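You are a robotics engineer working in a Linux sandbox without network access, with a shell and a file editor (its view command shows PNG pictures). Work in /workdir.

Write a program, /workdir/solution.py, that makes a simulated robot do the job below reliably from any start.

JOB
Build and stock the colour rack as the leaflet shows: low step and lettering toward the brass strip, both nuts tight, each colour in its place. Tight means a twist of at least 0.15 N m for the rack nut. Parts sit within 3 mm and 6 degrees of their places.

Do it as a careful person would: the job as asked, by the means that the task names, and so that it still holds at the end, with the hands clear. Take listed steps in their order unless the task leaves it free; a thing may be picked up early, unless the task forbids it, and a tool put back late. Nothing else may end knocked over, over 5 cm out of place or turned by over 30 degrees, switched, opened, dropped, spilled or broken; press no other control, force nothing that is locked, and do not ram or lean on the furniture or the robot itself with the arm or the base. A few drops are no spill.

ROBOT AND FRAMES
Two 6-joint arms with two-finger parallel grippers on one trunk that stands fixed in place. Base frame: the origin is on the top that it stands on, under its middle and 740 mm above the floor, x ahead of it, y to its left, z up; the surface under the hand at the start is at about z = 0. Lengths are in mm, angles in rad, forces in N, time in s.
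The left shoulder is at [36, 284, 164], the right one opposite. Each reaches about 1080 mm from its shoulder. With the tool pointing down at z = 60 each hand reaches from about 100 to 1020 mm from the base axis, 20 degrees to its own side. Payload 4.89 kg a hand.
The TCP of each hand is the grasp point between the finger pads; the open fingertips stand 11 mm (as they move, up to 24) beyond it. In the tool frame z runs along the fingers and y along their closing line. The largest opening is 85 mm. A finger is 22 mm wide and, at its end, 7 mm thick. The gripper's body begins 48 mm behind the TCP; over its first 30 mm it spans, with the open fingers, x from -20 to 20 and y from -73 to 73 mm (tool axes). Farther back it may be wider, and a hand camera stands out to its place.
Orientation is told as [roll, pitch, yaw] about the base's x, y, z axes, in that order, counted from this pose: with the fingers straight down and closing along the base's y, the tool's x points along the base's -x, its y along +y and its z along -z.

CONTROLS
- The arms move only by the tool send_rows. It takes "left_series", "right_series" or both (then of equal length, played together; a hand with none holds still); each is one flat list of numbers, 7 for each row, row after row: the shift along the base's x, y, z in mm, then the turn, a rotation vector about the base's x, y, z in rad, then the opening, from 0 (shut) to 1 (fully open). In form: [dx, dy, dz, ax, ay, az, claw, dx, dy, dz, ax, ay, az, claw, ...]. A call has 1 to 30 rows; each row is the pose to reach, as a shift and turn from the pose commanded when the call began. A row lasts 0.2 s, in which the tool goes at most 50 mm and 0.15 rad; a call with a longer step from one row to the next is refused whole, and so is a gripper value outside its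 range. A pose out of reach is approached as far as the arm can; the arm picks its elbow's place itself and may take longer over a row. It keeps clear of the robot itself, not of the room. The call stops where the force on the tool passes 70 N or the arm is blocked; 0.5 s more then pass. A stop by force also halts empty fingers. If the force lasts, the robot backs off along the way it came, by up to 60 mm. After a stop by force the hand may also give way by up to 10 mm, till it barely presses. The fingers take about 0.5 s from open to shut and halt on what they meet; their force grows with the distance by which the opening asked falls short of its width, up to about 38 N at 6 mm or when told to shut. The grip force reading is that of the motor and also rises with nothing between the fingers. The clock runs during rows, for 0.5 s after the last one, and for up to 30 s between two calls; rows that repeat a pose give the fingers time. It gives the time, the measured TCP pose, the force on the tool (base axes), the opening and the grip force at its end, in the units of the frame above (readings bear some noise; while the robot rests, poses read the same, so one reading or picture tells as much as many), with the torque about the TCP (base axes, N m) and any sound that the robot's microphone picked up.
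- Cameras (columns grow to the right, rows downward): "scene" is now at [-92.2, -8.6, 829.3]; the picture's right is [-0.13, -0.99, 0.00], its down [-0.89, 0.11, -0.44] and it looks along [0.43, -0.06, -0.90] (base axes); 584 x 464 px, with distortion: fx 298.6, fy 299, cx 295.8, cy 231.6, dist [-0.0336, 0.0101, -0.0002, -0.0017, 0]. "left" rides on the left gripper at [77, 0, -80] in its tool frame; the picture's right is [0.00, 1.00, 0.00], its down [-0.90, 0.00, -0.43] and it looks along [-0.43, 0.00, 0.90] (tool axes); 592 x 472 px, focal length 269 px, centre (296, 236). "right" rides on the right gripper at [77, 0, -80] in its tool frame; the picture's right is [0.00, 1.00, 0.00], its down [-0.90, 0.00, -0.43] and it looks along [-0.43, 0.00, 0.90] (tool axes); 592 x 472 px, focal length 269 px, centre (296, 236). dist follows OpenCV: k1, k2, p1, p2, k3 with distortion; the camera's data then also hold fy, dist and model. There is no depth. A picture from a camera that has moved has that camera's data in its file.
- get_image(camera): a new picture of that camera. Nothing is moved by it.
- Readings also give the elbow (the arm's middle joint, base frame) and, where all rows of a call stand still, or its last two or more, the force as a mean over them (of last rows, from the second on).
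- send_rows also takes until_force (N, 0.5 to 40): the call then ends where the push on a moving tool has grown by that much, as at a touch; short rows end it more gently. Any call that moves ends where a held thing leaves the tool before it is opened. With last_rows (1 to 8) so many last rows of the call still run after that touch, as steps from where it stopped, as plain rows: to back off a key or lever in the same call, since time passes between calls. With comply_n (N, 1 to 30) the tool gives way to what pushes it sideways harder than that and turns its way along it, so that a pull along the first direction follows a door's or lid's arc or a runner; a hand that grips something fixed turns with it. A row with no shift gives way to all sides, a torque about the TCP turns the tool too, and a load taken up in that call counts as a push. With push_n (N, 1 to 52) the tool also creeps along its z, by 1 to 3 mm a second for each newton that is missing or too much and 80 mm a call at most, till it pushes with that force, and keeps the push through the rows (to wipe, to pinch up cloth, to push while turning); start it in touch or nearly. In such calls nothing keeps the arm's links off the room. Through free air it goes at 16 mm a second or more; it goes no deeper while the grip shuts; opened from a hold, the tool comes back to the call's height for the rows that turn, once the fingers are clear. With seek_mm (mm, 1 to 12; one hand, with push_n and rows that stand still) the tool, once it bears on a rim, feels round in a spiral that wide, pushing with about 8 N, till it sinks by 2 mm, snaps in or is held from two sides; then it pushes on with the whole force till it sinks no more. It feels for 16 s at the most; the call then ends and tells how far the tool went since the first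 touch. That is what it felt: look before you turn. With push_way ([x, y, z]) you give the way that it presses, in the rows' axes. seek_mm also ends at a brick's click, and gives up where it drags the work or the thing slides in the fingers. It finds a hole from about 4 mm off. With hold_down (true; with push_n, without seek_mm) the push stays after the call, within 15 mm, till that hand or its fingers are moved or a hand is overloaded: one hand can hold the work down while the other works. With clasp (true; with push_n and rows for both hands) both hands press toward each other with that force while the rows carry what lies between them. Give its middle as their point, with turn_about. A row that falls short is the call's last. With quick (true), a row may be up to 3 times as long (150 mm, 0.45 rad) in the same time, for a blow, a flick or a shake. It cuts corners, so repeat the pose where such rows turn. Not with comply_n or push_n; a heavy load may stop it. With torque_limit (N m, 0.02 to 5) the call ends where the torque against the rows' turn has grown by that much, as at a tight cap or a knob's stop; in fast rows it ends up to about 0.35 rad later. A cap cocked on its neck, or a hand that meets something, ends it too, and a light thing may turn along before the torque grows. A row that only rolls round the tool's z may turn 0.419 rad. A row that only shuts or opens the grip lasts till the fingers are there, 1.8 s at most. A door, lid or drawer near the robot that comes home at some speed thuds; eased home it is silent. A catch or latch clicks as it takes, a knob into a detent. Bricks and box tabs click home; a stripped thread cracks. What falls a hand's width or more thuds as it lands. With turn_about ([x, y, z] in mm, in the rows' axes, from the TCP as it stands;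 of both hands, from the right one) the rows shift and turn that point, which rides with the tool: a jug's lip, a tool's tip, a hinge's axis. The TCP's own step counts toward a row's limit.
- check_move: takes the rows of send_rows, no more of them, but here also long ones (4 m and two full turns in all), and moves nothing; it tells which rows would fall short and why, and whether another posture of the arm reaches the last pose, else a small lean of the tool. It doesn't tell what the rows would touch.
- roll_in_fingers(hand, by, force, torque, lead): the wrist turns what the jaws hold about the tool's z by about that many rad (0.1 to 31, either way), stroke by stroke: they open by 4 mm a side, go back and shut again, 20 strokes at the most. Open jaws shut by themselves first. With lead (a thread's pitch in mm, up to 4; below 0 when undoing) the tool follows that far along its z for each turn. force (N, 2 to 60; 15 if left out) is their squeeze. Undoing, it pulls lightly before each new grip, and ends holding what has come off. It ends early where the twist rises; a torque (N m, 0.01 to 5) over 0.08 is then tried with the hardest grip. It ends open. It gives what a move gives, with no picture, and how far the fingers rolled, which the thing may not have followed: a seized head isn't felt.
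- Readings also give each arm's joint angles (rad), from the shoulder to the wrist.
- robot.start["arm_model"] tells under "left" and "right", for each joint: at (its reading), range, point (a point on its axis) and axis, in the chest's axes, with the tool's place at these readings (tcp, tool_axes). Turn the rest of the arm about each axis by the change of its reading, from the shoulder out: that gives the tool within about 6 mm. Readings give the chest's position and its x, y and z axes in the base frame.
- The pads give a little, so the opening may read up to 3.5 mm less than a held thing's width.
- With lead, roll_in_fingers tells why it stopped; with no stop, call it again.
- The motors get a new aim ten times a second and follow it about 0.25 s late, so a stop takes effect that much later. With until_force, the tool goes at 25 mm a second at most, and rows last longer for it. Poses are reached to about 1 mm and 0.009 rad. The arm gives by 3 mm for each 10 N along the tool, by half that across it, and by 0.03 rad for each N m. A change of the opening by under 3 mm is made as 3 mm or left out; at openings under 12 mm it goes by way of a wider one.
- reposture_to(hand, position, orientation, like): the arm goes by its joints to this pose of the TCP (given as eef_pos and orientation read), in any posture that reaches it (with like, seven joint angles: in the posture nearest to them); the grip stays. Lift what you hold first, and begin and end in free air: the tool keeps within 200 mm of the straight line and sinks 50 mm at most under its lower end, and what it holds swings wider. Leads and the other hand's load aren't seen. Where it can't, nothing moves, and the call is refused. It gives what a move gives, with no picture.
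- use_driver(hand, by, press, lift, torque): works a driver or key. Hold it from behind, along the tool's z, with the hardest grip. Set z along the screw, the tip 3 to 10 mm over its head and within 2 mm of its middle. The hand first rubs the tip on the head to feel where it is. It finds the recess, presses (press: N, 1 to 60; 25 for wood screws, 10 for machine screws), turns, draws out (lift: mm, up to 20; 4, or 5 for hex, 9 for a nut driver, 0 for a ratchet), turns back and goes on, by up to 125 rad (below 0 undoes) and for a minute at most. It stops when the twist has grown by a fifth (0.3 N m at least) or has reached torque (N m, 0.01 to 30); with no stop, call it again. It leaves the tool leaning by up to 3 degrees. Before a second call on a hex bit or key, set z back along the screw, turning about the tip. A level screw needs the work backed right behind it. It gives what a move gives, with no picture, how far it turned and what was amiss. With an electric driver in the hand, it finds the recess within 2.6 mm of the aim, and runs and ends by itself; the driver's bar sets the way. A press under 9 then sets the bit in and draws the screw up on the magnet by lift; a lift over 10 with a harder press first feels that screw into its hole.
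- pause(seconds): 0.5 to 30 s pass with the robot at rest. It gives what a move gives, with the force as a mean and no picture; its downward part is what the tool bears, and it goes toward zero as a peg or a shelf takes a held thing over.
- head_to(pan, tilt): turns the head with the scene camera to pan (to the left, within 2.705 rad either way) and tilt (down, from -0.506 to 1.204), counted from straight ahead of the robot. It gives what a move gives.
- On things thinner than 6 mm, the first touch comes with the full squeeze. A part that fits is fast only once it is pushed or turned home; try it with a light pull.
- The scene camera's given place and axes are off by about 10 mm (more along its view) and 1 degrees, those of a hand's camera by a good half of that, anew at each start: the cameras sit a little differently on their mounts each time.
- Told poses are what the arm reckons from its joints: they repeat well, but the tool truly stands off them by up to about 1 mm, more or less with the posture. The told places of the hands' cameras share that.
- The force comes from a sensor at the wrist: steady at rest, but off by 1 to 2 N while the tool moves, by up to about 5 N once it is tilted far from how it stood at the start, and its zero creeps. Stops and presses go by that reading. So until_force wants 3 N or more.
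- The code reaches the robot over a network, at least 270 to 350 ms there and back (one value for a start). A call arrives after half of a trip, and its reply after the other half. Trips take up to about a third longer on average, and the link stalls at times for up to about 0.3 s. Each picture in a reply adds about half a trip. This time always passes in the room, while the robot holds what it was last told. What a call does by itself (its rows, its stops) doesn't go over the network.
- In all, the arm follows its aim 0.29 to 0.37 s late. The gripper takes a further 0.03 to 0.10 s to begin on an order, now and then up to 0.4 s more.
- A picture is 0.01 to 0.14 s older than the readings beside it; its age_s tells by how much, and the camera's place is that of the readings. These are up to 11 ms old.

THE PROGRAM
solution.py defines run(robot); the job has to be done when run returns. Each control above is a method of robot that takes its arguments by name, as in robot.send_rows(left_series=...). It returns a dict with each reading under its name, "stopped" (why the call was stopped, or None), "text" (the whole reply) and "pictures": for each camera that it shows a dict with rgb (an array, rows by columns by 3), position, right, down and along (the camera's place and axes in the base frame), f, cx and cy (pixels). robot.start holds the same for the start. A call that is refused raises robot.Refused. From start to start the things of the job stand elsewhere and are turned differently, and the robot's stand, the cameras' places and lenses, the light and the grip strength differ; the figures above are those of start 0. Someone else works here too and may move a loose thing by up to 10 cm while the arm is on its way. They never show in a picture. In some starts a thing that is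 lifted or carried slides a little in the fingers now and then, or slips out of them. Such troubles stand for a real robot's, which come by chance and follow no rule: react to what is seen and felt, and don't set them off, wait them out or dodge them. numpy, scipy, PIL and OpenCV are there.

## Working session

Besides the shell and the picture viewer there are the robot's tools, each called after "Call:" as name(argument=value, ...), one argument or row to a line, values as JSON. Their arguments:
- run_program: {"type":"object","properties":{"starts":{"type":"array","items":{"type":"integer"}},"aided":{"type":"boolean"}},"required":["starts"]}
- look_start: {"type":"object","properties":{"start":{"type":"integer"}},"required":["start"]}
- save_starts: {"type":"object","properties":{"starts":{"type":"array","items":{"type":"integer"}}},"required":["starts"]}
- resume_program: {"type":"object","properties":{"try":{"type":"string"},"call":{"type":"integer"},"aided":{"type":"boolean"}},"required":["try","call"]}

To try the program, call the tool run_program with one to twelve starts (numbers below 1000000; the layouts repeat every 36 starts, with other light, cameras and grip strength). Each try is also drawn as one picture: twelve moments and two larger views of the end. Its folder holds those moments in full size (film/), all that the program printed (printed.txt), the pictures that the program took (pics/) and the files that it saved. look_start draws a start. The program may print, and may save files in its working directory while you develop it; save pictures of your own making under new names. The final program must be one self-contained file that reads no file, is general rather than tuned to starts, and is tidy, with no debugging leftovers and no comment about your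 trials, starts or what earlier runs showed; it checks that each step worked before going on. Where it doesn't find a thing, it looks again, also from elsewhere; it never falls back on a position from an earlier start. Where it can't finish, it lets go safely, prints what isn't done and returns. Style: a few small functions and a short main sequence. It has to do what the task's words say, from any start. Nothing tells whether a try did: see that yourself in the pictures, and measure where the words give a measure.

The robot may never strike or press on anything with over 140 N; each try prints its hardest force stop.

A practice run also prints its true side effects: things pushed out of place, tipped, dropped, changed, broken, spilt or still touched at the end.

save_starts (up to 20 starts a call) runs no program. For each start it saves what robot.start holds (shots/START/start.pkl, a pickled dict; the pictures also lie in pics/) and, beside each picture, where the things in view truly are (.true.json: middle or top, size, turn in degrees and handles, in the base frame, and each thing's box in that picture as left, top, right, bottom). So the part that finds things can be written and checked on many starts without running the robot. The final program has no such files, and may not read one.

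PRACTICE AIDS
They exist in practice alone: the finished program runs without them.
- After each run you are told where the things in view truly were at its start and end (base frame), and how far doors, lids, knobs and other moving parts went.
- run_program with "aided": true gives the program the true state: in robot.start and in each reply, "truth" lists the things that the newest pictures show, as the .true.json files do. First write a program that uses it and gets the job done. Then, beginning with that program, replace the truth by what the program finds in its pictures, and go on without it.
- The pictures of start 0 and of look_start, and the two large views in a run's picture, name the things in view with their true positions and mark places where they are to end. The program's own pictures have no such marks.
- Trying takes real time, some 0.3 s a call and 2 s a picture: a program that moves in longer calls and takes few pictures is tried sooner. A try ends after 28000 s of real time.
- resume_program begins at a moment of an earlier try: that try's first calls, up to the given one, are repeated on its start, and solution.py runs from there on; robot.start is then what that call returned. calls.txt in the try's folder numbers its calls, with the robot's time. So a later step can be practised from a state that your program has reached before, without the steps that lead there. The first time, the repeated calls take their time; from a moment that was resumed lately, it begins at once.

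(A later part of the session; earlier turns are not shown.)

Call:
run_program(
  starts=[108,109,110,111,112,113,114,115],
  aided=true,
)

```text
start 108: the program ran to its end; ended at 6729 s after 2440 calls; force stops 0; side effects: none; picture: runs/060_start108/film.png
truly, at the start (base frame, mm): marble plinth middle [376.0, -5.0, 9.0], turned -90.0 degrees; stepped side middle [272.0, 231.0, 62.0], turned -84.0 degrees; stepped side middle [278.0, 179.0, 62.0], turned -84.0 degrees; rack shelf middle [294.0, -215.0, 6.0], turned -1.0 degrees; rack shelf middle [592.0, -329.0, 6.0], turned -85.0 degrees; rack shelf middle [297.0, -460.0, 6.0], turned 42.0 degrees; back board middle [494.0, -285.0, 69.0], turned -90.0 degrees; gold glitter pot middle [195.0, -8.0, 13.0], turned -155.0 degrees; pink glitter pot middle [270.0, -299.0, 13.0], turned -161.0 degrees; silver glitter pot middle [153.0, 163.0, 13.0], turned 66.0 degrees; teal glitter pot middle [448.0, 182.0, 13.0], turned 117.0 degrees; black powder jar middle [282.0, 441.0, 21.0], turned -134.0 degrees; beige powder jar middle [189.0, 307.0, 21.0], turned 95.0 degrees; purple powder jar middle [76.0, 57.0, 21.0], turned -98.0 degrees; yellow powder jar middle [258.0, 362.0, 21.0], turned 25.0 degrees; red lacquer bottle middle [451.0, 267.0, 34.0], turned 9.0 degrees
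truly, at the end (base frame, mm): marble plinth middle [376.0, -5.0, 9.0], turned -90.0 degrees; stepped side middle [379.0, 110.0, 64.0], turned -90.0 degrees; stepped side middle [378.0, -119.0, 64.0], turned -90.0 degrees; rack shelf middle [321.0, -4.0, 44.0], turned -90.0 degrees; rack shelf middle [369.0, -4.0, 72.0], turned 90.0 degrees; rack shelf middle [416.0, -5.0, 99.0], turned 90.0 degrees; back board middle [449.0, -5.0, 139.0], turned -90.0 degrees; gold glitter pot middle [320.0, 71.0, 56.0], turned 123.0 degrees; pink glitter pot middle [321.0, 21.0, 56.0], turned 38.0 degrees; silver glitter pot middle [320.0, -29.0, 56.0], turned 78.0 degrees; teal glitter pot middle [320.0, -80.0, 59.0], turned 169.0 degrees; black powder jar middle [368.0, 71.0, 92.0], turned 100.0 degrees; beige powder jar middle [368.0, 21.0, 92.0], turned -34.0 degrees; purple powder jar middle [369.0, -29.0, 92.0], turned 78.0 degrees; yellow powder jar middle [368.0, -79.0, 92.0], turned -138.0 degrees; red lacquer bottle middle [416.0, 70.0, 133.0], turned 113.0 degrees
The nut: dropped on purpose.
The nut: dropped on purpose.
The red bottle: dropped on purpose.
The orange bottle: dropped on purpose.
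The green bottle: dropped on purpose.
The blue bottle: dropped on purpose.
The blue bottle: it is out of reach.
The blue bottle: the fingers closed to 8 mm.
The black jar: dropped on purpose.
The beige jar: dropped on purpose.
The purple jar: dropped on purpose.
The yellow jar: dropped on purpose.
The gold pot: dropped on purpose.
The pink pot: dropped on purpose.
The pink pot: the left hand did not arrive: stopped in row 4 (left hand): the held thing left the tool; the commanded pose is now the measured one.
The silver pot: it is not where it was seen.
The silver pot: dropped on purpose.
The teal pot: dropped on purpose.
The rack is built and stocked.

start 109: the program ran to its end; ended at 6891 s after 2433 calls; force stops 0; side effects: none; picture: runs/060_start109/film.png
truly, at the start (base frame, mm): marble plinth middle [402.0, -186.0, 9.0], turned -90.0 degrees; stepped side middle [337.0, 75.0, 62.0], turned -93.0 degrees; stepped side middle [334.0, 23.0, 62.0], turned -93.0 degrees; rack shelf middle [368.0, -365.0, 6.0], turned 0.0 degrees; rack shelf middle [311.0, -442.0, 6.0], turned 0.0 degrees; rack shelf middle [380.0, -603.0, 6.0], turned -48.0 degrees; back board middle [596.0, -447.0, 69.0], turned -106.0 degrees; gold glitter pot middle [71.0, -116.0, 13.0], turned -180.0 degrees; pink glitter pot middle [148.0, -205.0, 13.0], turned -10.0 degrees; silver glitter pot middle [131.0, -135.0, 13.0], turned 127.0 degrees; teal glitter pot middle [271.0, -268.0, 13.0], turned 100.0 degrees; black powder jar middle [287.0, 215.0, 21.0], turned -153.0 degrees; beige powder jar middle [484.0, 53.0, 21.0], turned -5.0 degrees; purple powder jar middle [250.0, -153.0, 21.0], turned 171.0 degrees; yellow powder jar middle [193.0, 34.0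, 21.0], turned 6.0 degrees; red lacquer bottle middle [411.0, 143.0, 34.0], turned -108.0 degrees
truly, at the end (base frame, mm): marble plinth middle [402.0, -186.0, 9.0], turned -89.0 degrees; stepped side middle [403.0, -72.0, 64.0], turned -90.0 degrees; stepped side middle [406.0, -299.0, 64.0], turned -89.0 degrees; rack shelf middle [347.0, -187.0, 44.0], turned -89.0 degrees; rack shelf middle [394.0, -186.0, 72.0], turned 91.0 degrees; rack shelf middle [442.0, -186.0, 99.0], turned 91.0 degrees; back board middle [475.0, -185.0, 139.0], turned -89.0 degrees; gold glitter pot middle [345.0, -111.0, 56.0], turned 168.0 degrees; pink glitter pot middle [347.0, -162.0, 56.0], turned 2.0 degrees; silver glitter pot middle [347.0, -212.0, 56.0], turned 97.0 degrees; teal glitter pot middle [347.0, -262.0, 59.0], turned 169.0 degrees; black powder jar middle [393.0, -111.0, 92.0], turned -124.0 degrees; beige powder jar middle [394.0, -162.0, 92.0], turned -91.0 degrees; purple powder jar middle [394.0, -211.0, 92.0], turned 151.0 degrees; yellow powder jar middle [395.0, -261.0, 92.0], turned 46.0 degrees; red lacquer bottle middle [441.0, -111.0, 133.0], turned -156.0 degrees
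The side: the right hand did not arrive: out of reach.
The shelf: the right hand did not arrive: stopped in row 8 (right hand): the held thing left the tool; the commanded pose is now the measured one.
The shelf: the right hand did not arrive: stopped in row 10 (right hand): the held thing left the tool; the commanded pose is now the measured one.
The nut: dropped on purpose.
The nut: dropped on purpose.
The nut: the right hand did not arrive: stopped in row 3 (right hand): the held thing left the tool; the commanded pose is now the measured one.
The red bottle: dropped on purpose.
The red bottle: the fingers closed to 60 mm.
The orange bottle: dropped on purpose.
The green bottle: dropped on purpose.
The blue bottle: dropped on purpose.
The black jar: dropped on purpose.
The beige jar: dropped on purpose.
The purple jar: dropped on purpose.
The yellow jar: dropped on purpose.
The gold pot: dropped on purpose.
The gold pot: it is out of reach.
The gold pot: it is out of reach.
The gold pot: it is out of reach.
The gold pot: it is out of reach.
The gold pot: it is out of reach.
The gold pot: it is out of reach.
The gold pot: the right hand has no free way.
The pink pot: dropped on purpose.
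The silver pot: dropped on purpose.
The teal pot: dropped on purpose.
The teal pot: it is out of reach.
The teal pot: it is out of reach.
The teal pot: the fingers closed to 26 mm.
The teal pot: it left the fingers.
The teal pot: the fingers closed to 26 mm.
The teal pot: it is not where it was seen.
The teal pot: the fingers closed to 26 mm.
The teal pot: the fingers closed to 26 mm.
The teal pot: it is not where it was seen.
The teal pot: it is not where it was seen.
The teal pot: the left hand did not arrive: stopped in row 5 (left hand): the force on the tool changed by as much as was asked; the commanded pose now lies on the row's line, as far along as the tool got.
The rack is built and stocked.

start 110: the program ran to its end; ended at 9571 s after 3730 calls; force stops 0; side effects: none; picture: runs/060_start110/film.png
truly, at the start (base frame, mm): marble plinth middle [364.0, -128.0, 9.0], turned -85.0 degrees; stepped side middle [279.0, 177.0, 62.0], turned -80.0 degrees; stepped side middle [288.0, 125.0, 62.0], turned -80.0 degrees; rack shelf middle [316.0, -310.0, 6.0], turned 0.0 degrees; rack shelf middle [292.0, -396.0, 6.0], turned -2.0 degrees; rack shelf middle [203.0, -527.0, 6.0], turned 176.0 degrees; back board middle [508.0, -434.0, 69.0], turned -82.0 degrees; gold glitter pot middle [139.0, -130.0, 13.0], turned 150.0 degrees; pink glitter pot middle [76.0, -254.0, 13.0], turned -169.0 degrees; silver glitter pot middle [81.0, -116.0, 13.0], turned -125.0 degrees; teal glitter pot middle [114.0, -25.0, 13.0], turned 22.0 degrees; black powder jar middle [269.0, 258.0, 21.0], turned 120.0 degrees; beige powder jar middle [285.0, 372.0, 21.0], turned -20.0 degrees; purple powder jar middle [404.0, 79.0, 21.0], turned 91.0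 degrees; yellow powder jar middle [359.0, 264.0, 21.0], turned -71.0 degrees; red lacquer bottle middle [159.0, 363.0, 34.0], turned -140.0 degrees
truly, at the end (base frame, mm): marble plinth middle [364.0, -128.0, 9.0], turned -86.0 degrees; stepped side middle [377.0, -242.0, 64.0], turned -86.0 degrees; stepped side middle [359.0, -14.0, 64.0], turned -86.0 degrees; rack shelf middle [311.0, -132.0, 44.0], turned 94.0 degrees; rack shelf middle [358.0, -129.0, 72.0], turned -86.0 degrees; rack shelf middle [405.0, -125.0, 99.0], turned 94.0 degrees; back board middle [438.0, -123.0, 139.0], turned -86.0 degrees; gold glitter pot middle [305.0, -58.0, 56.0], turned 132.0 degrees; pink glitter pot middle [309.0, -108.0, 56.0], turned 159.0 degrees; silver glitter pot middle [313.0, -158.0, 56.0], turned -95.0 degrees; teal glitter pot middle [318.0, -208.0, 56.0], turned 91.0 degrees; black powder jar middle [352.0, -55.0, 92.0], turned 109.0 degrees; beige powder jar middle [356.0, -104.0, 92.0], turned -86.0 degrees; purple powder jar middle [360.0, -154.0, 92.0], turned 59.0 degrees; yellow powder jar middle [365.0, -204.0, 92.0], turned -97.0 degrees; red lacquer bottle middle [400.0, -51.0, 133.0], turned 67.0 degrees

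The green bottle: it is out of reach.
The green bottle: it is not where it was seen.
The green bottle: it is out of reach.
The green bottle: it is out of reach.
The green bottle: the fingers closed to 9 mm.
The green bottle: the fingers closed to 9 mm.
The green bottle: it is out of reach.
The green bottle: the fingers closed to 9 mm.
The green bottle: it is out of reach.
The green bottle: it is out of reach.
The green bottle: the fingers closed to 7 mm.
The blue bottle: the right hand did not arrive: stopped in row 5 (right hand): the held thing left the tool; the commanded pose is now the measured one.
The blue bottle: it is not where it was seen.
The blue bottle: the fingers closed to 9 mm.
The blue bottle: it is not where it was seen.
The blue bottle: the fingers closed to 9 mm.
The blue bottle: it is not where it was seen.
The blue bottle: it is out of reach.
The blue bottle: it is not where it was seen.
The blue bottle: it is out of reach.
The blue bottle: the fingers closed to 7 mm.
The blue bottle: it is not where it was seen.
The blue bottle: it is not where it was seen.
The black jar: dropped on purpose.
The beige jar: dropped on purpose.
The purple jar: dropped on purpose.
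The yellow jar: dropped on purpose.
The gold pot: dropped on purpose.
The pink pot: dropped on purpose.
The silver pot: dropped on purpose.
The teal pot: dropped on purpose.
The green bottle: it is out of reach.
The green bottle: it is out of reach.
The green bottle: it is out of reach.
The green bottle: the fingers closed to 7 mm.
The green bottle: it is out of reach.
The green bottle: it is not where it was seen.
The green bottle: the fingers closed to 9 mm.
The green bottle: it is out of reach.
The green bottle: it is out of reach.
The green bottle: it is not where it was seen.
The green bottle: the fingers closed to 8 mm.
The green bottle: the fingers closed to 9 mm.
The blue bottle: the fingers closed to 9 mm.
The blue bottle: the left hand has no free way.
The blue bottle: the left hand has no free way.
The blue bottle: the left hand has no free way.
The blue bottle: the left hand has no free way.
The blue bottle: the left hand has no free way.
The blue bottle: the left hand has no free way.
The blue bottle: the left hand has no free way.
The blue bottle: the left hand has no free way.
The blue bottle: the left hand has no free way.
The blue bottle: the left hand has no free way.
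The blue bottle: the left hand has no free way.
Not in the rack: green bottle, blue bottle

start 111: the program ran to its end; ended at 4006 s after 1364 calls; force stops 0; side effects: none; picture: runs/060_start111/film.png
truly, at the start (base frame, mm): marble plinth middle [378.0, -111.0, 9.0], turned -94.0 degrees; stepped side middle [344.0, 124.0, 62.0], turned -88.0 degrees; stepped side middle [346.0, 72.0, 62.0], turned -88.0 degrees; rack shelf middle [313.0, -310.0, 6.0], turned 8.0 degrees; rack shelf middle [327.0, -391.0, 6.0], turned -1.0 degrees; rack shelf middle [363.0, -459.0, 6.0], turned 3.0 degrees; back board middle [558.0, -404.0, 69.0], turned -74.0 degrees; gold glitter pot middle [177.0, -217.0, 13.0], turned 174.0 degrees; pink glitter pot middle [397.0, -545.0, 13.0], turned -24.0 degrees; silver glitter pot middle [113.0, -6.0, 13.0], turned 0.0 degrees; teal glitter pot middle [148.0, -163.0, 13.0], turned -18.0 degrees; black powder jar middle [252.0, 202.0, 21.0], turned 135.0 degrees; beige powder jar middle [115.0, 178.0, 21.0], turned -99.0 degrees; purple powder jar middle [119.0, 263.0, 21.0], turned -59.0 degrees; yellow powder jar middle [229.0, -53.0, 21.0], turned -146.0 degrees; red lacquer bottle middle [328.0, 347.0, 34.0], turned 161.0 degrees
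truly, at the end (base frame, mm): marble plinth middle [378.0, -111.0, 9.0], turned -94.0 degrees; stepped side middle [388.0, 2.0, 64.0], turned -94.0 degrees; stepped side middle [374.0, -226.0, 64.0], turned -94.0 degrees; rack shelf middle [324.0, -107.0, 44.0], turned 87.0 degrees; rack shelf middle [372.0, -111.0, 72.0], turned -94.0 degrees; rack shelf middle [419.0, -114.0, 100.0], turned -93.0 degrees; back board middle [558.0, -404.0, 69.0], turned -74.0 degrees; gold glitter pot middle [177.0, -217.0, 13.0], turned 174.0 degrees; pink glitter pot middle [397.0, -545.0, 13.0], turned -24.0 degrees; silver glitter pot middle [113.0, -6.0, 13.0], turned 0.0 degrees; teal glitter pot middle [148.0, -163.0, 13.0], turned -18.0 degrees; black powder jar middle [252.0, 202.0, 21.0], turned 135.0 degrees; beige powder jar middle [115.0, 178.0, 21.0], turned -99.0 degrees; purple powder jar middle [119.0, 263.0, 21.0], turned -59.0 degrees; yellow powder jar middle [229.0, -53.0, 21.0], turned -146.0 degrees; red lacquer bottle middle [328.0, 347.0, 34.0], turned 161.0 degrees
The shelf: the left hand did not arrive: stopped in row 4 (left hand): the held thing left the tool; the commanded pose is now the measured one.
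The shelf: the right hand did not arrive: stopped in row 4 (right hand): the held thing left the tool; the commanded pose is now the measured one.
The nut: dropped on purpose.
The nut: dropped on purpose.
The nut: the right hand did not arrive: stopped in row 7 (right hand): the held thing left the tool; the commanded pose is now the measured one.
The nut: the right hand did not arrive: stopped in row 9 (right hand): the held thing left the tool; the commanded pose is now the measured one.
The nut: it is out of reach.
The nut: it is out of reach.
The nut: it is out of reach.
The nut: it is out of reach.
The nut: it is out of reach.
The nut: it is out of reach.
The nut: it is out of reach.
The nut: it is out of reach.
The nut: it is out of reach.
Stopped: the rack cannot be built without the nut.
Not in the rack: nut, back board, red bottle, orange bottle, green bottle, blue bottle, black jar, beige jar, purple jar, yellow jar, gold pot, pink pot, silver pot, teal pot

start 112: the program ran to its end; ended at 4974 s after 1794 calls; force stops 0; side effects: none; picture: runs/060_start112/film.png
truly, at the start (base frame, mm): marble plinth middle [417.0, -168.0, 9.0], turned -94.0 degrees; stepped side middle [385.0, 70.0, 62.0], turned -93.0 degrees; stepped side middle [382.0, 18.0, 62.0], turned -93.0 degrees; rack shelf middle [319.0, -359.0, 6.0], turned -2.0 degrees; rack shelf middle [304.0, -620.0, 6.0], turned 1.0 degrees; rack shelf middle [281.0, -513.0, 6.0], turned -4.0 degrees; back board middle [594.0, -447.0, 69.0], turned -59.0 degrees; gold glitter pot middle [460.0, -432.0, 13.0], turned 39.0 degrees; pink glitter pot middle [121.0, -220.0, 13.0], turned 70.0 degrees; silver glitter pot middle [276.0, -65.0, 13.0], turned 35.0 degrees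; teal glitter pot middle [247.0, -165.0, 13.0], turned -54.0 degrees; black powder jar middle [157.0, -157.0, 21.0], turned 141.0 degrees; beige powder jar middle [135.0, 98.0, 21.0], turned 164.0 degrees; purple powder jar middle [417.0, 187.0, 21.0], turned 43.0 degrees; yellow powder jar middle [183.0, 180.0, 21.0], turned -66.0 degrees; red lacquer bottle middle [117.0, 35.0, 34.0], turned -30.0 degrees
truly, at the end (base frame, mm): marble plinth middle [417.0, -168.0, 9.0], turned -94.0 degrees; stepped side middle [426.0, -54.0, 64.0], turned -94.0 degrees; stepped side middle [413.0, -281.0, 64.0], turned -94.0 degrees; rack shelf middle [362.0, -164.0, 44.0], turned 87.0 degrees; rack shelf middle [457.0, -170.0, 99.0], turned 87.0 degrees; rack shelf middle [409.0, -167.0, 72.0], turned 86.0 degrees; back board middle [491.0, -172.0, 139.0], turned -93.0 degrees; gold glitter pot middle [365.0, -90.0, 56.0], turned 76.0 degrees; pink glitter pot middle [363.0, -139.0, 56.0], turned 49.0 degrees; silver glitter pot middle [360.0, -189.0, 56.0], turned 52.0 degrees; teal glitter pot middle [356.0, -239.0, 56.0], turned -77.0 degrees; black powder jar middle [413.0, -92.0, 92.0], turned 118.0 degrees; beige powder jar middle [410.0, -142.0, 92.0], turned 168.0 degrees; purple powder jar middle [406.0, -192.0, 92.0], turned -105.0 degrees; yellow powder jar middle [404.0, -242.0, 92.0], turned 74.0 degrees; red lacquer bottle middle [461.0, -95.0, 133.0], turned 19.0 degrees
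The nut: dropped on purpose.
The nut: dropped on purpose.
The red bottle: dropped on purpose.
The orange bottle: dropped on purpose.
The green bottle: dropped on purpose.
The blue bottle: dropped on purpose.
The black jar: dropped on purpose.
The beige jar: the right hand did not arrive: out of reach.
The beige jar: the right hand did not arrive: out of reach.
The beige jar: dropped on purpose.
The beige jar: the right hand did not arrive: out of reach.
The beige jar: the right hand did not arrive: out of reach.
The beige jar: the right hand did not arrive: out of reach.
The beige jar: the right hand did not arrive: out of reach.
The purple jar: dropped on purpose.
The yellow jar: dropped on purpose.
The gold pot: dropped on purpose.
The pink pot: dropped on purpose.
The silver pot: dropped on purpose.
The teal pot: dropped on purpose.
The orange bottle: it is out of reach.
The orange bottle: it is out of reach.
The orange bottle: it is out of reach.
The orange bottle: it is out of reach.
The orange bottle: it is out of reach.
The orange bottle: it is out of reach.
The orange bottle: it is out of reach.
The orange bottle: it is out of reach.
The orange bottle: it is out of reach.
The orange bottle: it is out of reach.
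The orange bottle: it is out of reach.
The orange bottle: it is out of reach.
Not in the rack: orange bottle

start 113: the program ran to its end; ended at 2325 s after 846 calls; force stops 0; side effects: none; picture: runs/060_start113/film.png
truly, at the start (base frame, mm): marble plinth middle [413.0, -69.0, 9.0], turned -85.0 degrees; stepped side middle [386.0, 173.0, 62.0], turned -86.0 degrees; stepped side middle [389.0, 121.0, 62.0], turned -86.0 degrees; rack shelf middle [385.0, -259.0, 6.0], turned 1.0 degrees; rack shelf middle [362.0, -329.0, 6.0], turned -2.0 degrees; rack shelf middle [328.0, -502.0, 6.0], turned 89.0 degrees; back board middle [585.0, -324.0, 69.0], turned -110.0 degrees; gold glitter pot middle [267.0, -169.0, 13.0], turned 144.0 degrees; pink glitter pot middle [190.0, -69.0, 13.0], turned 133.0 degrees; silver glitter pot middle [170.0, -235.0, 13.0], turned 78.0 degrees; teal glitter pot middle [181.0, 16.0, 13.0], turned -131.0 degrees; black powder jar middle [393.0, 306.0, 21.0], turned 173.0 degrees; beige powder jar middle [234.0, 415.0, 21.0], turned -88.0 degrees; purple powder jar middle [504.0, 216.0, 21.0], turned 87.0 degrees; yellow powder jar middle [206.0, 355.0, 21.0], turned -148.0 degrees; red lacquer bottle middle [601.0, 314.0, 34.0], turned 18.0 degrees
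truly, at the end (base frame, mm): marble plinth middle [413.0, -69.0, 9.0], turned -85.0 degrees; stepped side middle [425.0, -183.0, 64.0], turned -85.0 degrees; stepped side middle [406.0, 45.0, 64.0], turned -85.0 degrees; rack shelf middle [359.0, -74.0, 44.0], turned -85.0 degrees; rack shelf middle [406.0, -70.0, 72.0], turned -85.0 degrees; rack shelf middle [453.0, -66.0, 100.0], turned 95.0 degrees; back board middle [585.0, -324.0, 69.0], turned -110.0 degrees; gold glitter pot middle [267.0, -169.0, 13.0], turned 144.0 degrees; pink glitter pot middle [190.0, -69.0, 13.0], turned 133.0 degrees; silver glitter pot middle [170.0, -235.0, 13.0], turned 78.0 degrees; teal glitter pot middle [181.0, 16.0, 13.0], turned -131.0 degrees; black powder jar middle [393.0, 306.0, 21.0], turned 173.0 degrees; beige powder jar middle [234.0, 415.0, 21.0], turned -88.0 degrees; purple powder jar middle [504.0, 216.0, 21.0], turned 87.0 degrees; yellow powder jar middle [206.0, 355.0, 21.0], turned -148.0 degrees; red lacquer bottle middle [601.0, 314.0, 34.0], turned 18.0 degrees
The nut: dropped on purpose.
The nut: the right hand did not arrive: stopped in row 9 (right hand): the held thing left the tool; the commanded pose is now the measured one.
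The nut: the fingers closed to 13 mm.
The nut: it is out of reach.
The nut: the fingers closed to 14 mm.
The nut: it is out of reach.
The nut: the fingers closed to 14 mm.
The nut: it is out of reach.
The nut: it is out of reach.
The nut: it is out of reach.
The nut: it is out of reach.
The nut: the right hand did not arrive: out of reach.
The nut: the right hand did not arrive: out of reach.
The nut: the right hand did not arrive: out of reach.
The nut: the right hand did not arrive: out of reach.
The nut: the right hand did not arrive: out of reach.
The nut: the right hand did not arrive: out of reach.
The nut: the right hand did not arrive: out of reach.
The nut: the right hand did not arrive: out of reach.
The nut: the right hand did not arrive: out of reach.
The nut: the right hand did not arrive: out of reach.
The nut: the right hand did not arrive: out of reach.
Stopped: the rack cannot be built without the nut.
Not in the rack: nut, back board, red bottle, orange bottle, green bottle, blue bottle, black jar, beige jar, purple jar, yellow jar, gold pot, pink pot, silver pot, teal pot

start 114: the program ran to its end; ended at 10228 s after 4016 calls; force stops 0; side effects: none; picture: runs/060_start114/film.png
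truly, at the start (base frame, mm): marble plinth middle [330.0, -71.0, 9.0], turned -83.0 degrees; stepped side middle [266.0, 175.0, 62.0], turned -80.0 degrees; stepped side middle [275.0, 124.0, 62.0], turned -80.0 degrees; rack shelf middle [324.0, -259.0, 6.0], turned 2.0 degrees; rack shelf middle [286.0, -339.0, 6.0], turned 0.0 degrees; rack shelf middle [297.0, -410.0, 6.0], turned 1.0 degrees; back board middle [524.0, -308.0, 69.0], turned -72.0 degrees; gold glitter pot middle [408.0, 138.0, 13.0], turned -180.0 degrees; pink glitter pot middle [188.0, -1.0, 13.0], turned -25.0 degrees; silver glitter pot middle [150.0, -190.0, 13.0], turned -127.0 degrees; teal glitter pot middle [123.0, -97.0, 13.0], turned 115.0 degrees; black powder jar middle [206.0, 271.0, 21.0], turned -4.0 degrees; beige powder jar middle [229.0, 413.0, 21.0], turned -62.0 degrees; purple powder jar middle [439.0, 258.0, 21.0], turned 178.0 degrees; yellow powder jar middle [-9.0, 122.0, 21.0], turned -16.0 degrees; red lacquer bottle middle [258.0, 269.0, 34.0], turned -55.0 degrees
truly, at the end (base frame, mm): marble plinth middle [330.0, -71.0, 9.0], turned -83.0 degrees; stepped side middle [346.0, -184.0, 64.0], turned -83.0 degrees; stepped side middle [320.0, 42.0, 64.0], turned -83.0 degrees; rack shelf middle [277.0, -78.0, 44.0], turned -83.0 degrees; rack shelf middle [323.0, -72.0, 72.0], turned -84.0 degrees; rack shelf middle [370.0, -67.0, 99.0], turned 97.0 degrees; back board middle [403.0, -62.0, 139.0], turned -83.0 degrees; gold glitter pot middle [268.0, -4.0, 56.0], turned -166.0 degrees; pink glitter pot middle [274.0, -53.0, 56.0], turned 133.0 degrees; silver glitter pot middle [279.0, -103.0, 56.0], turned 83.0 degrees; teal glitter pot middle [285.0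, -152.0, 56.0], turned 126.0 degrees; black powder jar middle [315.0, 2.0, 92.0], turned -103.0 degrees; beige powder jar middle [320.0, -47.0, 92.0], turned 145.0 degrees; purple powder jar middle [325.0, -97.0, 92.0], turned 138.0 degrees; yellow powder jar middle [331.0, -146.0, 92.0], turned -20.0 degrees; red lacquer bottle middle [197.0, 331.0, 14.0], turned -141.0 degrees
was seen.
The red bottle: it is out of reach.
The red bottle: it is not where it was seen.
The red bottle: it is out of reach.
The red bottle: it is out of reach.
The red bottle: it is out of reach.
The orange bottle: dropped on purpose.
The green bottle: dropped on purpose.
The green bottle: it is out of reach.
The green bottle: it is out of reach.
The green bottle: it is out of reach.
The green bottle: it is out of reach.
The green bottle: it is out of reach.
The green bottle: it is out of reach.
The green bottle: it is out of reach.
The green bottle: it is out of reach.
The green bottle: it is out of reach.
The green bottle: it is out of reach.
The green bottle: it is out of reach.
The blue bottle: dropped on purpose.
The black jar: dropped on purpose.
The beige jar: dropped on purpose.
The beige jar: the right hand has no free way.
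The beige jar: the right hand has no free way.
The beige jar: the right hand has no free way.
The beige jar: the right hand has no free way.
The beige jar: the right hand has no free way.
The beige jar: the right hand has no free way.
The beige jar: the right hand has no free way.
The beige jar: the right hand has no free way.
The beige jar: the right hand has no free way.
The beige jar: the right hand has no free way.
The beige jar: the right hand has no free way.
The purple jar: dropped on purpose.
The yellow jar: dropped on purpose.
The gold pot: dropped on purpose.
The pink pot: dropped on purpose.
The silver pot: dropped on purpose.
The teal pot: dropped on purpose.
The red bottle: it is out of reach.
The red bottle: it is out of reach.
The red bottle: the fingers closed to 10 mm.
The red bottle: the fingers closed to 9 mm.
The red bottle: it is out of reach.
The red bottle: it is not where it was seen.
The red bottle: it is out of reach.
The red bottle: the fingers closed to 9 mm.
The red bottle: the fingers closed to 9 mm.
The red bottle: it is out of reach.
The red bottle: it is out of reach.
The red bottle: it is out of reach.
The green bottle: it is out of reach.
The green bottle: it is out of reach.
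The green bottle: it is out of reach.
The green bottle: it is out of reach.
The green bottle: it is out of reach.
The green bottle: it is out of reach.
The green bottle: it is out of reach.
The green bottle: it is out of reach.
The green bottle: it is out of reach.
The green bottle: it is out of reach.
The green bottle: it is out of reach.
The green bottle: it is out of reach.
Not in the rack: red bottle, green bottle

start 115: the program ran to its end; ended at 3546 s after 1376 calls; force stops 0; side effects: none; picture: runs/060_start115/film.png
truly, at the start (base frame, mm): marble plinth middle [401.0, -70.0, 9.0], turned -90.0 degrees; stepped side middle [339.0, 181.0, 62.0], turned -90.0 degrees; stepped side middle [339.0, 129.0, 62.0], turned -90.0 degrees; rack shelf middle [262.0, -256.0, 6.0], turned 5.0 degrees; rack shelf middle [276.0, -344.0, 6.0], turned 6.0 degrees; rack shelf middle [287.0, -491.0, 6.0], turned -167.0 degrees; back board middle [595.0, -348.0, 69.0], turned -110.0 degrees; gold glitter pot middle [246.0, -116.0, 13.0], turned -108.0 degrees; pink glitter pot middle [266.0, 2.0, 13.0], turned -151.0 degrees; silver glitter pot middle [144.0, 182.0, 13.0], turned 121.0 degrees; teal glitter pot middle [212.0, 1.0, 13.0], turned 16.0 degrees; black powder jar middle [175.0, 249.0, 21.0], turned -95.0 degrees; beige powder jar middle [293.0, 368.0, 21.0], turned -43.0 degrees; purple powder jar middle [503.0, 173.0, 21.0], turned -70.0 degrees; red lacquer bottle middle [380.0, 291.0, 34.0], turned 168.0 degrees; orange lacquer bottle middle [142.0, 41.0, 34.0], turned 118.0 degrees
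truly, at the end (base frame, mm): marble plinth middle [401.0, -70.0, 9.0], turned -90.0 degrees; stepped side middle [404.0, -184.0, 64.0], turned -90.0 degrees; stepped side middle [403.0, 44.0, 64.0], turned -90.0 degrees; rack shelf middle [347.0, -70.0, 44.0], turned -90.0 degrees; rack shelf middle [394.0, -70.0, 72.0], turned 90.0 degrees; rack shelf middle [442.0, -70.0, 99.0], turned 90.0 degrees; back board middle [474.0, -70.0, 139.0], turned -90.0 degrees; gold glitter pot middle [346.0, 5.0, 56.0], turned -73.0 degrees; pink glitter pot middle [347.0, -45.0, 56.0], turned -128.0 degrees; silver glitter pot middle [347.0, -95.0, 56.0], turned 133.0 degrees; teal glitter pot middle [348.0, -144.0, 56.0], turned 36.0 degrees; black powder jar middle [394.0, 6.0, 92.0], turned -101.0 degrees; beige powder jar middle [393.0, -45.0, 92.0], turned -134.0 degrees; purple powder jar middle [393.0, -94.0, 92.0], turned 29.0 degrees; yellow powder jar middle [394.0, -144.0, 92.0], turned -34.0 degrees; red lacquer bottle middle [441.0, 5.0, 133.0], turned 147.0 degrees
The shelf: it is not where it was seen.
The nut: dropped on purpose.
The nut: dropped on purpose.
The red bottle: dropped on purpose.
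The orange bottle: dropped on purpose.
The green bottle: dropped on purpose.
The blue bottle: dropped on purpose.
The black jar: dropped on purpose.
The beige jar: dropped on purpose.
The beige jar: the right hand did not arrive: stopped in row 4 (right hand): the held thing left the tool; the commanded pose is now the measured one.
The purple jar: dropped on purpose.
The yellow jar: dropped on purpose.
The gold pot: dropped on purpose.
The pink pot: dropped on purpose.
The silver pot: dropped on purpose.
The teal pot: dropped on purpose.
The rack is built and stocked.
```

```bash
cd /workdir; for s in 111 113; do echo "== $s"; grep "DROP\|LOOKED\|!!\|  no:\|off course" runs/060_start$s/log.txt | grep -v "   no:" | sed 's/  */ /g' | cut -c1-170 | awk 'NR>2' | head -34; done
```

```text
== 111
[250 554s] !! lift the right hand did not arrive: stopped in row 4 (right hand): the held thing left the tool; the commanded pose is now the measured one
[265 588s] LOOKED shelf [ 362.88 -458.1 5.5 ] tilt 0 truth (262, [362.0, -459.0, 6.0], 3.0, 0)
[310 681s] DROP nut [464.56 120.16 65.6 ]
[310 681s] !! travel dropped on purpose
[339 759s] LOOKED nut [461.86 122.36 6.5 ] tilt 0 truth None
[378 1010s] DROP nut [462.02 122.09 31.28]
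[402 1063s] LOOKED nut [460.53 124.3 6.5 ] tilt 0 truth None
[418 1101s] !! travel the right hand did not arrive: stopped in row 7 (right hand): the held thing left the tool; the commanded pose is now the measured one
[446 1178s] LOOKED nut [510.97 52.19 6.5 ] tilt 180 truth None
[463 1247s] !! travel the right hand did not arrive: stopped in row 9 (right hand): the held thing left the tool; the commanded pose is now the measured one
[556 1493s] LOOKED nut [526.9 -52.55 6.5 ] tilt 0 truth None
[556 1493s] !! plan it is out of reach
[647 1772s] LOOKED nut [526.75 -51.64 6.5 ] tilt 0 truth None
[647 1772s] !! plan it is out of reach
[756 2112s] LOOKED nut [ 559.69 -107.28 6.5 ] tilt 0 truth None
[756 2112s] !! plan it is out of reach
[847 2392s] LOOKED nut [526.34 -50.62 10.58] tilt 169 truth None
[847 2392s] !! plan it is out of reach
[938 2674s] LOOKED nut [525.12 -50.43 9.81] tilt 180 truth None
[938 2674s] !! plan it is out of reach
[1029 2960s] LOOKED nut [526.97 -50.46 10.62] tilt 166 truth None
[1029 2960s] !! plan it is out of reach
[1138 3305s] LOOKED nut [ 547.74 -111.68 11.38] tilt 159 truth None
[1138 3305s] !! plan it is out of reach
[1247 3648s] LOOKED nut [ 548.78 -111.37 10.56] tilt 0 truth None
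[1247 3648s] !! plan it is out of reach
[1364 4006s] LOOKED nut [ 547.89 -111.37 11.26] tilt 0 truth None
[1364 4006s] !! plan it is out of reach
== 113
[267 584s] LOOKED nut [330.27 231.22 11.5 ] tilt 90 truth None
[284 638s] !! travel the right hand did not arrive: stopped in row 9 (right hand): the held thing left the tool; the commanded pose is now the measured one
[312 709s] LOOKED nut [428.02 256.66 12.99] tilt 45 truth None
[323 749s] !! pick the fingers closed to 13 mm
[347 802s] LOOKED nut [328.67 307.22 11.5 ] tilt 90 truth None
[347 802s] !! plan it is out of reach
[371 876s] LOOKED nut [330.38 309.25 12.45] tilt 168 truth None
[383 918s] !! pick the fingers closed to 14 mm
[426 1014s] LOOKED nut [329.94 309.15 11.5 ] tilt 90 truth None
[426 1014s] !! plan it is out of reach
[450 1088s] LOOKED nut [330.18 310.22 13.07] tilt 161 truth None
[462 1131s] !! pick the fingers closed to 14 mm
[566 1438s] LOOKED nut [186.34 362.37 10.87] tilt 180 truth None
[566 1438s] !! plan it is out of reach
[624 1565s] LOOKED nut [328.16 308.87 9.69] tilt 34 truth None
[624 1565s] !! plan it is out of reach
[666 1692s] LOOKED nut [326.72 308.14 11.5 ] tilt 90 truth None
[666 1692s] !! plan it is out of reach
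[763 1979s] LOOKED nut [182.46 359.6 6.5 ] tilt 0 truth None
[790 2209s] !! plan it is out of reach
[815 2280s] off course right [16.13 -0.52 0.16] F [-0.7, -1.3, 1.3] bias [-0.11 0.33 0.3 ]
[815 2280s] !! travel the right hand did not arrive: out of reach
[817 2282s] off course right [33.93 26.62 0.16] F [-0.5, -1.1, 1.3] bias [-0.11 0.33 0.3 ]
[817 2282s] !! look_for the right hand did not arrive: out of reach
[819 2284s] off course right [33.93 26.62 0.16] F [-0.6, -1.0, 1.4] bias [-0.11 0.33 0.3 ]
[819 2284s] !! look_for the right hand did not arrive: out of reach
[821 2285s] off course right [33.93 26.62 0.16] F [-0.5, -1.0, 1.3] bias [-0.11 0.33 0.3 ]
[821 2285s] !! look_for the right hand did not arrive: out of reach
[823 2287s] off course right [33.93 26.62 0.16] F [-0.8, -1.1, 1.5] bias [-0.11 0.33 0.3 ]
[823 2287s] !! look_for the right hand did not arrive: out of reach
[825 2289s] off course right [33.93 26.62 0.16] F [-0.5, -1.0, 1.2] bias [-0.11 0.33 0.3 ]
[825 2289s] !! look_for the right hand did not arrive: out of reach
[827 2291s] off course right [33.93 26.62 0.16] F [-0.5, -1.1, 1.4] bias [-0.11 0.33 0.3 ]
[827 2291s] !! look_for the right hand did not arrive: out of reach
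```

```bash
cd /workdir && for s in 110 114 112; do echo "== $s"; grep "DROP\|LOOKED\|!!" runs/060_start$s/log.txt | sed 's/  */ /g; s/truth.*//' | cut -c1-120 | awk '{k=$3" "$4" "$5" "$6" "$7" "$8" "$9; print}' | grep -i "bottle\|!!" | awk '/DROP/{n=0} {n++} n<=9' | head -48; done
```

```text
== 110
[389 873s] !! travel dropped on purpose
[487 1264s] DROP red bottle [158.65 362.42 31.13]
[526 1385s] LOOKED red bottle [158.47 362.48 34. ] tilt 0 
[605 1508s] DROP orange bottle [ 7.54 140.18 31.4 ]
[649 1618s] LOOKED orange bottle [ 7.47 139.32 34. ] tilt 0 
[706 1759s] DROP green bottle [ 405.12 -149.75 179.31]
[706 1759s] !! travel dropped on purpose
[730 1808s] LOOKED green bottle [ 418.7 -183.51 120. ] tilt 90 
[730 1808s] !! plan it is out of reach
[752 1889s] LOOKED green bottle [ 406.1 -151.61 119.16] tilt 81 
[768 1944s] !! pick it is not where it was seen
[797 2016s] LOOKED green bottle [ 418.59 -183.75 120. ] tilt 90 
[797 2016s] !! plan it is out of reach
[842 2163s] LOOKED green bottle [ 418.49 -183.44 120. ] tilt 90 
[3242 8478s] DROP blue bottle [203.1 554.24 262.07]
[3242 8478s] !! travel dropped on purpose
[3265 8534s] LOOKED blue bottle [277.01 591.46 15. ] tilt 90 
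[3284 8573s] !! travel the left hand has no free way
[3312 8639s] LOOKED blue bottle [276.44 590.33 15. ] tilt 90 
[3331 8679s] !! travel the left hand has no free way
[3359 8745s] LOOKED blue bottle [276.22 589.59 15. ] tilt 90 
[3378 8785s] !! travel the left hand has no free way
[3406 8851s] LOOKED blue bottle [275.63 590.09 15. ] tilt 90 
== 114
[325 573s] !! travel dropped on purpose
[536 1458s] DROP red bottle [259.03 267.86 110.85]
[536 1458s] !! travel dropped on purpose
[572 1568s] LOOKED red bottle [195.92 333.49 11.52] tilt 97 
[572 1568s] !! plan it is out of reach
[610 1730s] LOOKED red bottle [196.48 333.71 12.64] tilt 99 
[610 1730s] !! plan it is out of reach
[661 1911s] LOOKED red bottle [203.82 322.09 34. ] tilt 0 
[667 1940s] !! pick it is not where it was seen
[693 1993s] LOOKED red bottle [195.99 333.59 13.31] tilt 97 
[1019 3075s] DROP orange bottle [377.24 -2.31 240.21]
[1019 3075s] !! travel dropped on purpose
[1080 3239s] LOOKED orange bottle [116.95 157.96 15. ] tilt 90 
[1170 3368s] DROP green bottle [322.39 273.88 240.33]
[1170 3368s] !! travel dropped on purpose
[1185 3404s] LOOKED green bottle [175.08 383.17 15. ] tilt 90 
[1185 3404s] !! plan it is out of reach
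[1203 3498s] LOOKED green bottle [175.12 383.12 15. ] tilt 90 
[1203 3498s] !! plan it is out of reach
[1253 3673s] LOOKED green bottle [154.02 393.4 34. ] tilt 0 
[1253 3673s] !! plan it is out of reach
[1271 3765s] LOOKED green bottle [144.74 399.24 16.6 ] tilt 82 
[1477 4597s] DROP blue bottle [388.87 89.56 240.33]
[1477 4597s] !! travel dropped on purpose
[1534 4745s] LOOKED blue bottle [377.98 104.42 34. ] tilt 0 
[1576 4864s] !! travel dropped on purpose
[1639 5014s] !! travel dropped on purpose
[1648 5018s] !! travel the right hand has no free way
[1654 5018s] !! travel the right hand has no free way
[1660 5018s] !! travel the right hand has no free way
[1666 5018s] !! travel the right hand has no free way
== 112
[267 520s] !! travel dropped on purpose
[339 856s] !! travel dropped on purpose
[457 1307s] DROP red bottle [129.71 30.22 150.5 ]
[457 1307s] !! travel dropped on purpose
[472 1340s] LOOKED red bottle [22.95 88.13 15. ] tilt 90 
[509 1422s] DROP orange bottle [261.85 296.63 67.89]
[509 1422s] !! travel dropped on purpose
[545 1533s] LOOKED orange bottle [234.16 249.49 15. ] tilt 90 
[586 1661s] LOOKED orange bottle [ 305.55 -620.86 16.5 ] tilt 84 
[622 1739s] DROP green bottle [417.48 -27.42 210.22]
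[622 1739s] !! travel dropped on purpose
[678 1873s] LOOKED green bottle [415.54 -15.5 34. ] tilt 0 
[711 1957s] DROP blue bottle [437.99 129.13 30.93]
[740 2030s] LOOKED blue bottle [437.17 128.42 34. ] tilt 0 
[848 2309s] !! look_for the right hand did not arrive: out of reach
[865 2345s] !! look_for the right hand did not arrive: out of reach
[921 2478s] !! look_for the right hand did not arrive: out of reach
[938 2514s] !! look_for the right hand did not arrive: out of reach
[955 2550s] !! look_for the right hand did not arrive: out of reach
[972 2586s] !! look_for the right hand did not arrive: out of reach
[1032 2733s] !! travel dropped on purpose
```

```bash
cd /workdir && for r in runs/060_start* runs/058_start42 runs/058_start87 runs/058_start36; do echo $r $(ls -l --time-style=+%H:%M $r/state00.pkl $r/log.txt $r/film.png | awk '{print $6}') $(ls $r/pics | wc -l); done; echo; for s in 108 109; do echo "== $s"; awk '/==== part 19/{p=1} p' runs/060_start$s/log.txt | grep "DROP\|LOOKED\|!!\|fit_loose\|find\|plan" | sed 's/  */ /g' | cut -c1-150 | head -24; done; echo == 112;  grep "orange" runs/060_start112/log.txt | sed 's/  */ /g' | cut -c1-150 | head -30
```

```text
runs/060_start108 00:00 19:44 16:31 872
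runs/060_start109 00:00 20:09 16:31 996
runs/060_start110 00:00 20:18 16:31 1372
runs/060_start111 00:00 17:26 16:31 626
runs/060_start112 00:00 19:15 16:31 812
runs/060_start113 00:00 16:55 16:31 354
runs/060_start114 00:00 20:49 16:31 1116
runs/060_start115 00:00 17:17 16:31 556
runs/058_start42 00:00 16:09 15:38 300
runs/058_start87 00:00 16:03 15:39 272
runs/058_start36 00:00 16:03 15:38 262

== 108
[2280 6194s] plan right hand [449.28 183.74 32.94 0. 0. -1.57] w 30 goal [320.44 -79.15 77.14 0. 0. -0.01]
[2292 6216s] DROP teal pot [462.06 196.19 244.21]
[2292 6216s] !! travel dropped on purpose
[2309 6261s] find teal pot True (array([410.59, 272.95, 13. ]), 'tilt 1.57')
[2318 6282s] fit fit_loose teal pot left agree 0.66 [ 0.2 0.08 -0.89] [-16. -53. -0.]
[2321 6292s] LOOKED teal pot [410.75 272.51 13. ] tilt 90 truth (2318, [410.0, 273.0, 15.0], 3.0, 90)
[2326 6342s] plan right hand [411.12 265.53 30.94 0. 0. 1.62] w 30 goal [ 590.94 -327.01 32.94 0. 0. 0.04]
[2356 6431s] find teal pot True (array([ 596.27, -328.89, 13. ]), 'tilt 1.57')
[2367 6508s] LOOKED teal pot [ 596.27 -328.89 13. ] tilt 90 truth (2364, [596.0, -330.0, 15.0], -87.0, 90)
[2371 6548s] plan right hand [ 577.12 -330.8 27.28 -0. -0.65 0.1 ] w 30 goal [307.21 -84.52 76.45 -0. 0.92 -2.76]
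[2406 6643s] plan left hand [453.59 326.99 33.03 -0. 0. -0.39] w 30 goal [320.62 20.82 77.39 0. 0. -0. ]
== 109
[1833 5045s] plan left hand [ 271.16 -267.81 32.94 0. 0. 0. ] w 30 goal [ 346.98 -261.48 76.56 0. 0. 0.01]
[1844 5063s] DROP teal pot [ 308.66 -265.07 63.62]
[1844 5063s] !! travel dropped on purpose
[1861 5108s] find teal pot True (array([ 288.58, -301.67, 13. ]), 'tilt 1.57')
[1870 5129s] fit fit_loose teal pot right agree 0.88 [ 1.01 -0.45 -0.5 ] [-16. 2. 0.]
[1873 5140s] LOOKED teal pot [ 288.77 -301.04 13. ] tilt 90 truth (1870, [288.0, -301.0, 15.0], 27.0, 90)
[1873 5140s] !! plan it is out of reach
[1883 5190s] find teal pot True (array([ 288.82, -301.43, 13. ]), 'tilt 1.57')
[1892 5210s] fit fit_loose teal pot right agree 0.48 [ 0.26 0.13 -0.53] [ -2. -130. -0.]
[1895 5221s] LOOKED teal pot [ 288.62 -301.58 13. ] tilt 90 truth (1892, [288.0, -301.0, 15.0], 27.0, 90)
[1895 5221s] !! plan it is out of reach
[1925 5319s] find teal pot False (array([ 288.62, -301.58, 13. ]), 'tilt 1.57')
[1925 5319s] find teal pot True (array([ 289.58, -300.89, 18.74]), 'tilt 1.57')
[1937 5359s] fit fit_loose teal pot right agree 0.45 [-4.3 -0.55 -0.72] [ 48. 113. -0.]
[1940 5370s] LOOKED teal pot [ 288.36 -301.3 13. ] tilt 90 truth (1937, [288.0, -301.0, 15.0], 27.0, 90)
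[1945 5420s] plan left hand [ 282.14 -304.54 30.94 -0. -0. 0.48] w 30 goal [477.53 53.5 32.94 0. 0. -0. ]
[1952 5431s] !! pick the fingers closed to 26 mm
[1969 5476s] find teal pot True (array([ 291.17, -300.76, 15. ]), 'tilt 1.57')
[1978 5498s] fit fit_loose teal pot right agree 0.54 [-1.92 -0.65 0.63] [ 56. 147. -0.]
[1981 5508s] LOOKED teal pot [ 290.84 -300.28 13. ] tilt 90 truth (1978, [291.0, -300.0, 15.0], 28.0, 90)
[1986 5558s] plan left hand [ 284.79 -303.83 30.93 0. -0. 0.53] w 30 goal [477.53 53.5 32.94 0. 0. -0. ]
[2000 5587s] !! put it left the fingers
[2012 5607s] find teal pot True (array([474.07, 53.56, 17.4 ]), 'tilt 1.78')
[2021 5630s] fit fit_loose teal pot left agree 0.47 [ 0.81 -0.36 1.01] [ -2. -41. -0.]
== 112
[72 129s] survey plinth(416,-166) side(385,71) side(382,19) shelf(281,-511) shelf(305,-619) shelf(319,-358) nut(282,125) nut(337,304) back(596,-445) r
[495 1389s] ==== part 9 orange bottle
[499 1404s] fit fit_level orange bottle right agree 1.00 [ 0.3 -1.12 0. ] [0. 0. 0.]
[501 1408s] fit fit_level orange bottle right agree 0.98 [ 0.35 -0.12 0. ] [0. 0. 0.]
[504 1412s] fit fit_level orange bottle right agree 0.78 [ 0.25 -0.01 0. ] [0. 0. 0.]
[509 1422s] DROP orange bottle [261.85 296.63 67.89]
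[527 1471s] find orange bottle True (array([234.06, 248.12, 15. ]), 'tilt 1.57')
[541 1514s] fit fit_loose orange bottle right agree 1.00 [ 0.07 0.63 -1.21] [6. 3. 0.]
[541 1514s] fit fit_level orange bottle right agree 1.00 [0.01 0.01 0. ] [0. 0. 0.]
[545 1533s] LOOKED orange bottle [234.16 249.49 15. ] tilt 90 truth None
[551 1582s] fit fit_level orange bottle right agree 1.00 [-0.01 0.06 0. ] [ 0. 0. -5.]
[553 1586s] fit fit_level orange bottle right agree 0.85 [-0.28 -0.34 0. ] [0. 0. 2.]
[556 1590s] fit fit_level orange bottle right agree 0.76 [0.39 0.23 0. ] [ 0. 0. -1.]
[575 1636s] find orange bottle True (array([ 305.93, -620.75, 15. ]), 'tilt 1.57')
[584 1654s] fit fit_loose orange bottle right agree 0.86 [1.5 0.13 0.13] [ -9. 103. -0.]
[584 1654s] fit fit_level orange bottle right agree 0.90 [-0.19 -0.1 0. ] [ 0. 0. -3.]
[586 1661s] LOOKED orange bottle [ 305.55 -620.86 16.5 ] tilt 84 truth None
[590 1668s] fit fit_level orange bottle right agree 0.96 [-0.82 -0.71 0. ] [-0. 0. 13.]
[592 1672s] fit fit_level orange bottle right agree 0.71 [0.23 0.35 0. ] [-0. 0. 6.]
[595 1677s] fit fit_level orange bottle right agree 1.00 [0.81 0.52 0. ] [0. 0. 2.]
[602 1696s] fit fit_held orange bottle right agree 1.00 [-1.26 -0.23 0.34] [-0. 0. -0.]
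[608 1706s] fit inspect orange bottle right agree 1.00 [ 0.81 0.21 -0. ] [ 0. 0. -0.]
[1044 2753s] review orange bottle 0.14
[1044 2753s] find orange bottle True (array([ 462.32, -135.6 , 126.29]), 'tilt 1.35')
[1341 3501s] review orange bottle 0.40
[1341 3501s] find orange bottle False (array([ 462.32, -135.6 , 126.29]), 'tilt 1.35')
[1449 3758s] ==== part 9 orange bottle
[1458 3775s] find orange bottle True (array([ 463.79, -135.4 , 123.26]), 'tilt 1.37')
[1467 3794s] fit fit_loose orange bottle right agree 0.65 [-0.6 0.49 0.02] [-26. 5. 0.]
[1467 3794s] fit fit_level orange bottle right agree 0.70 [-0.08 -0.06 0. ] [0. 0. 1.]
```

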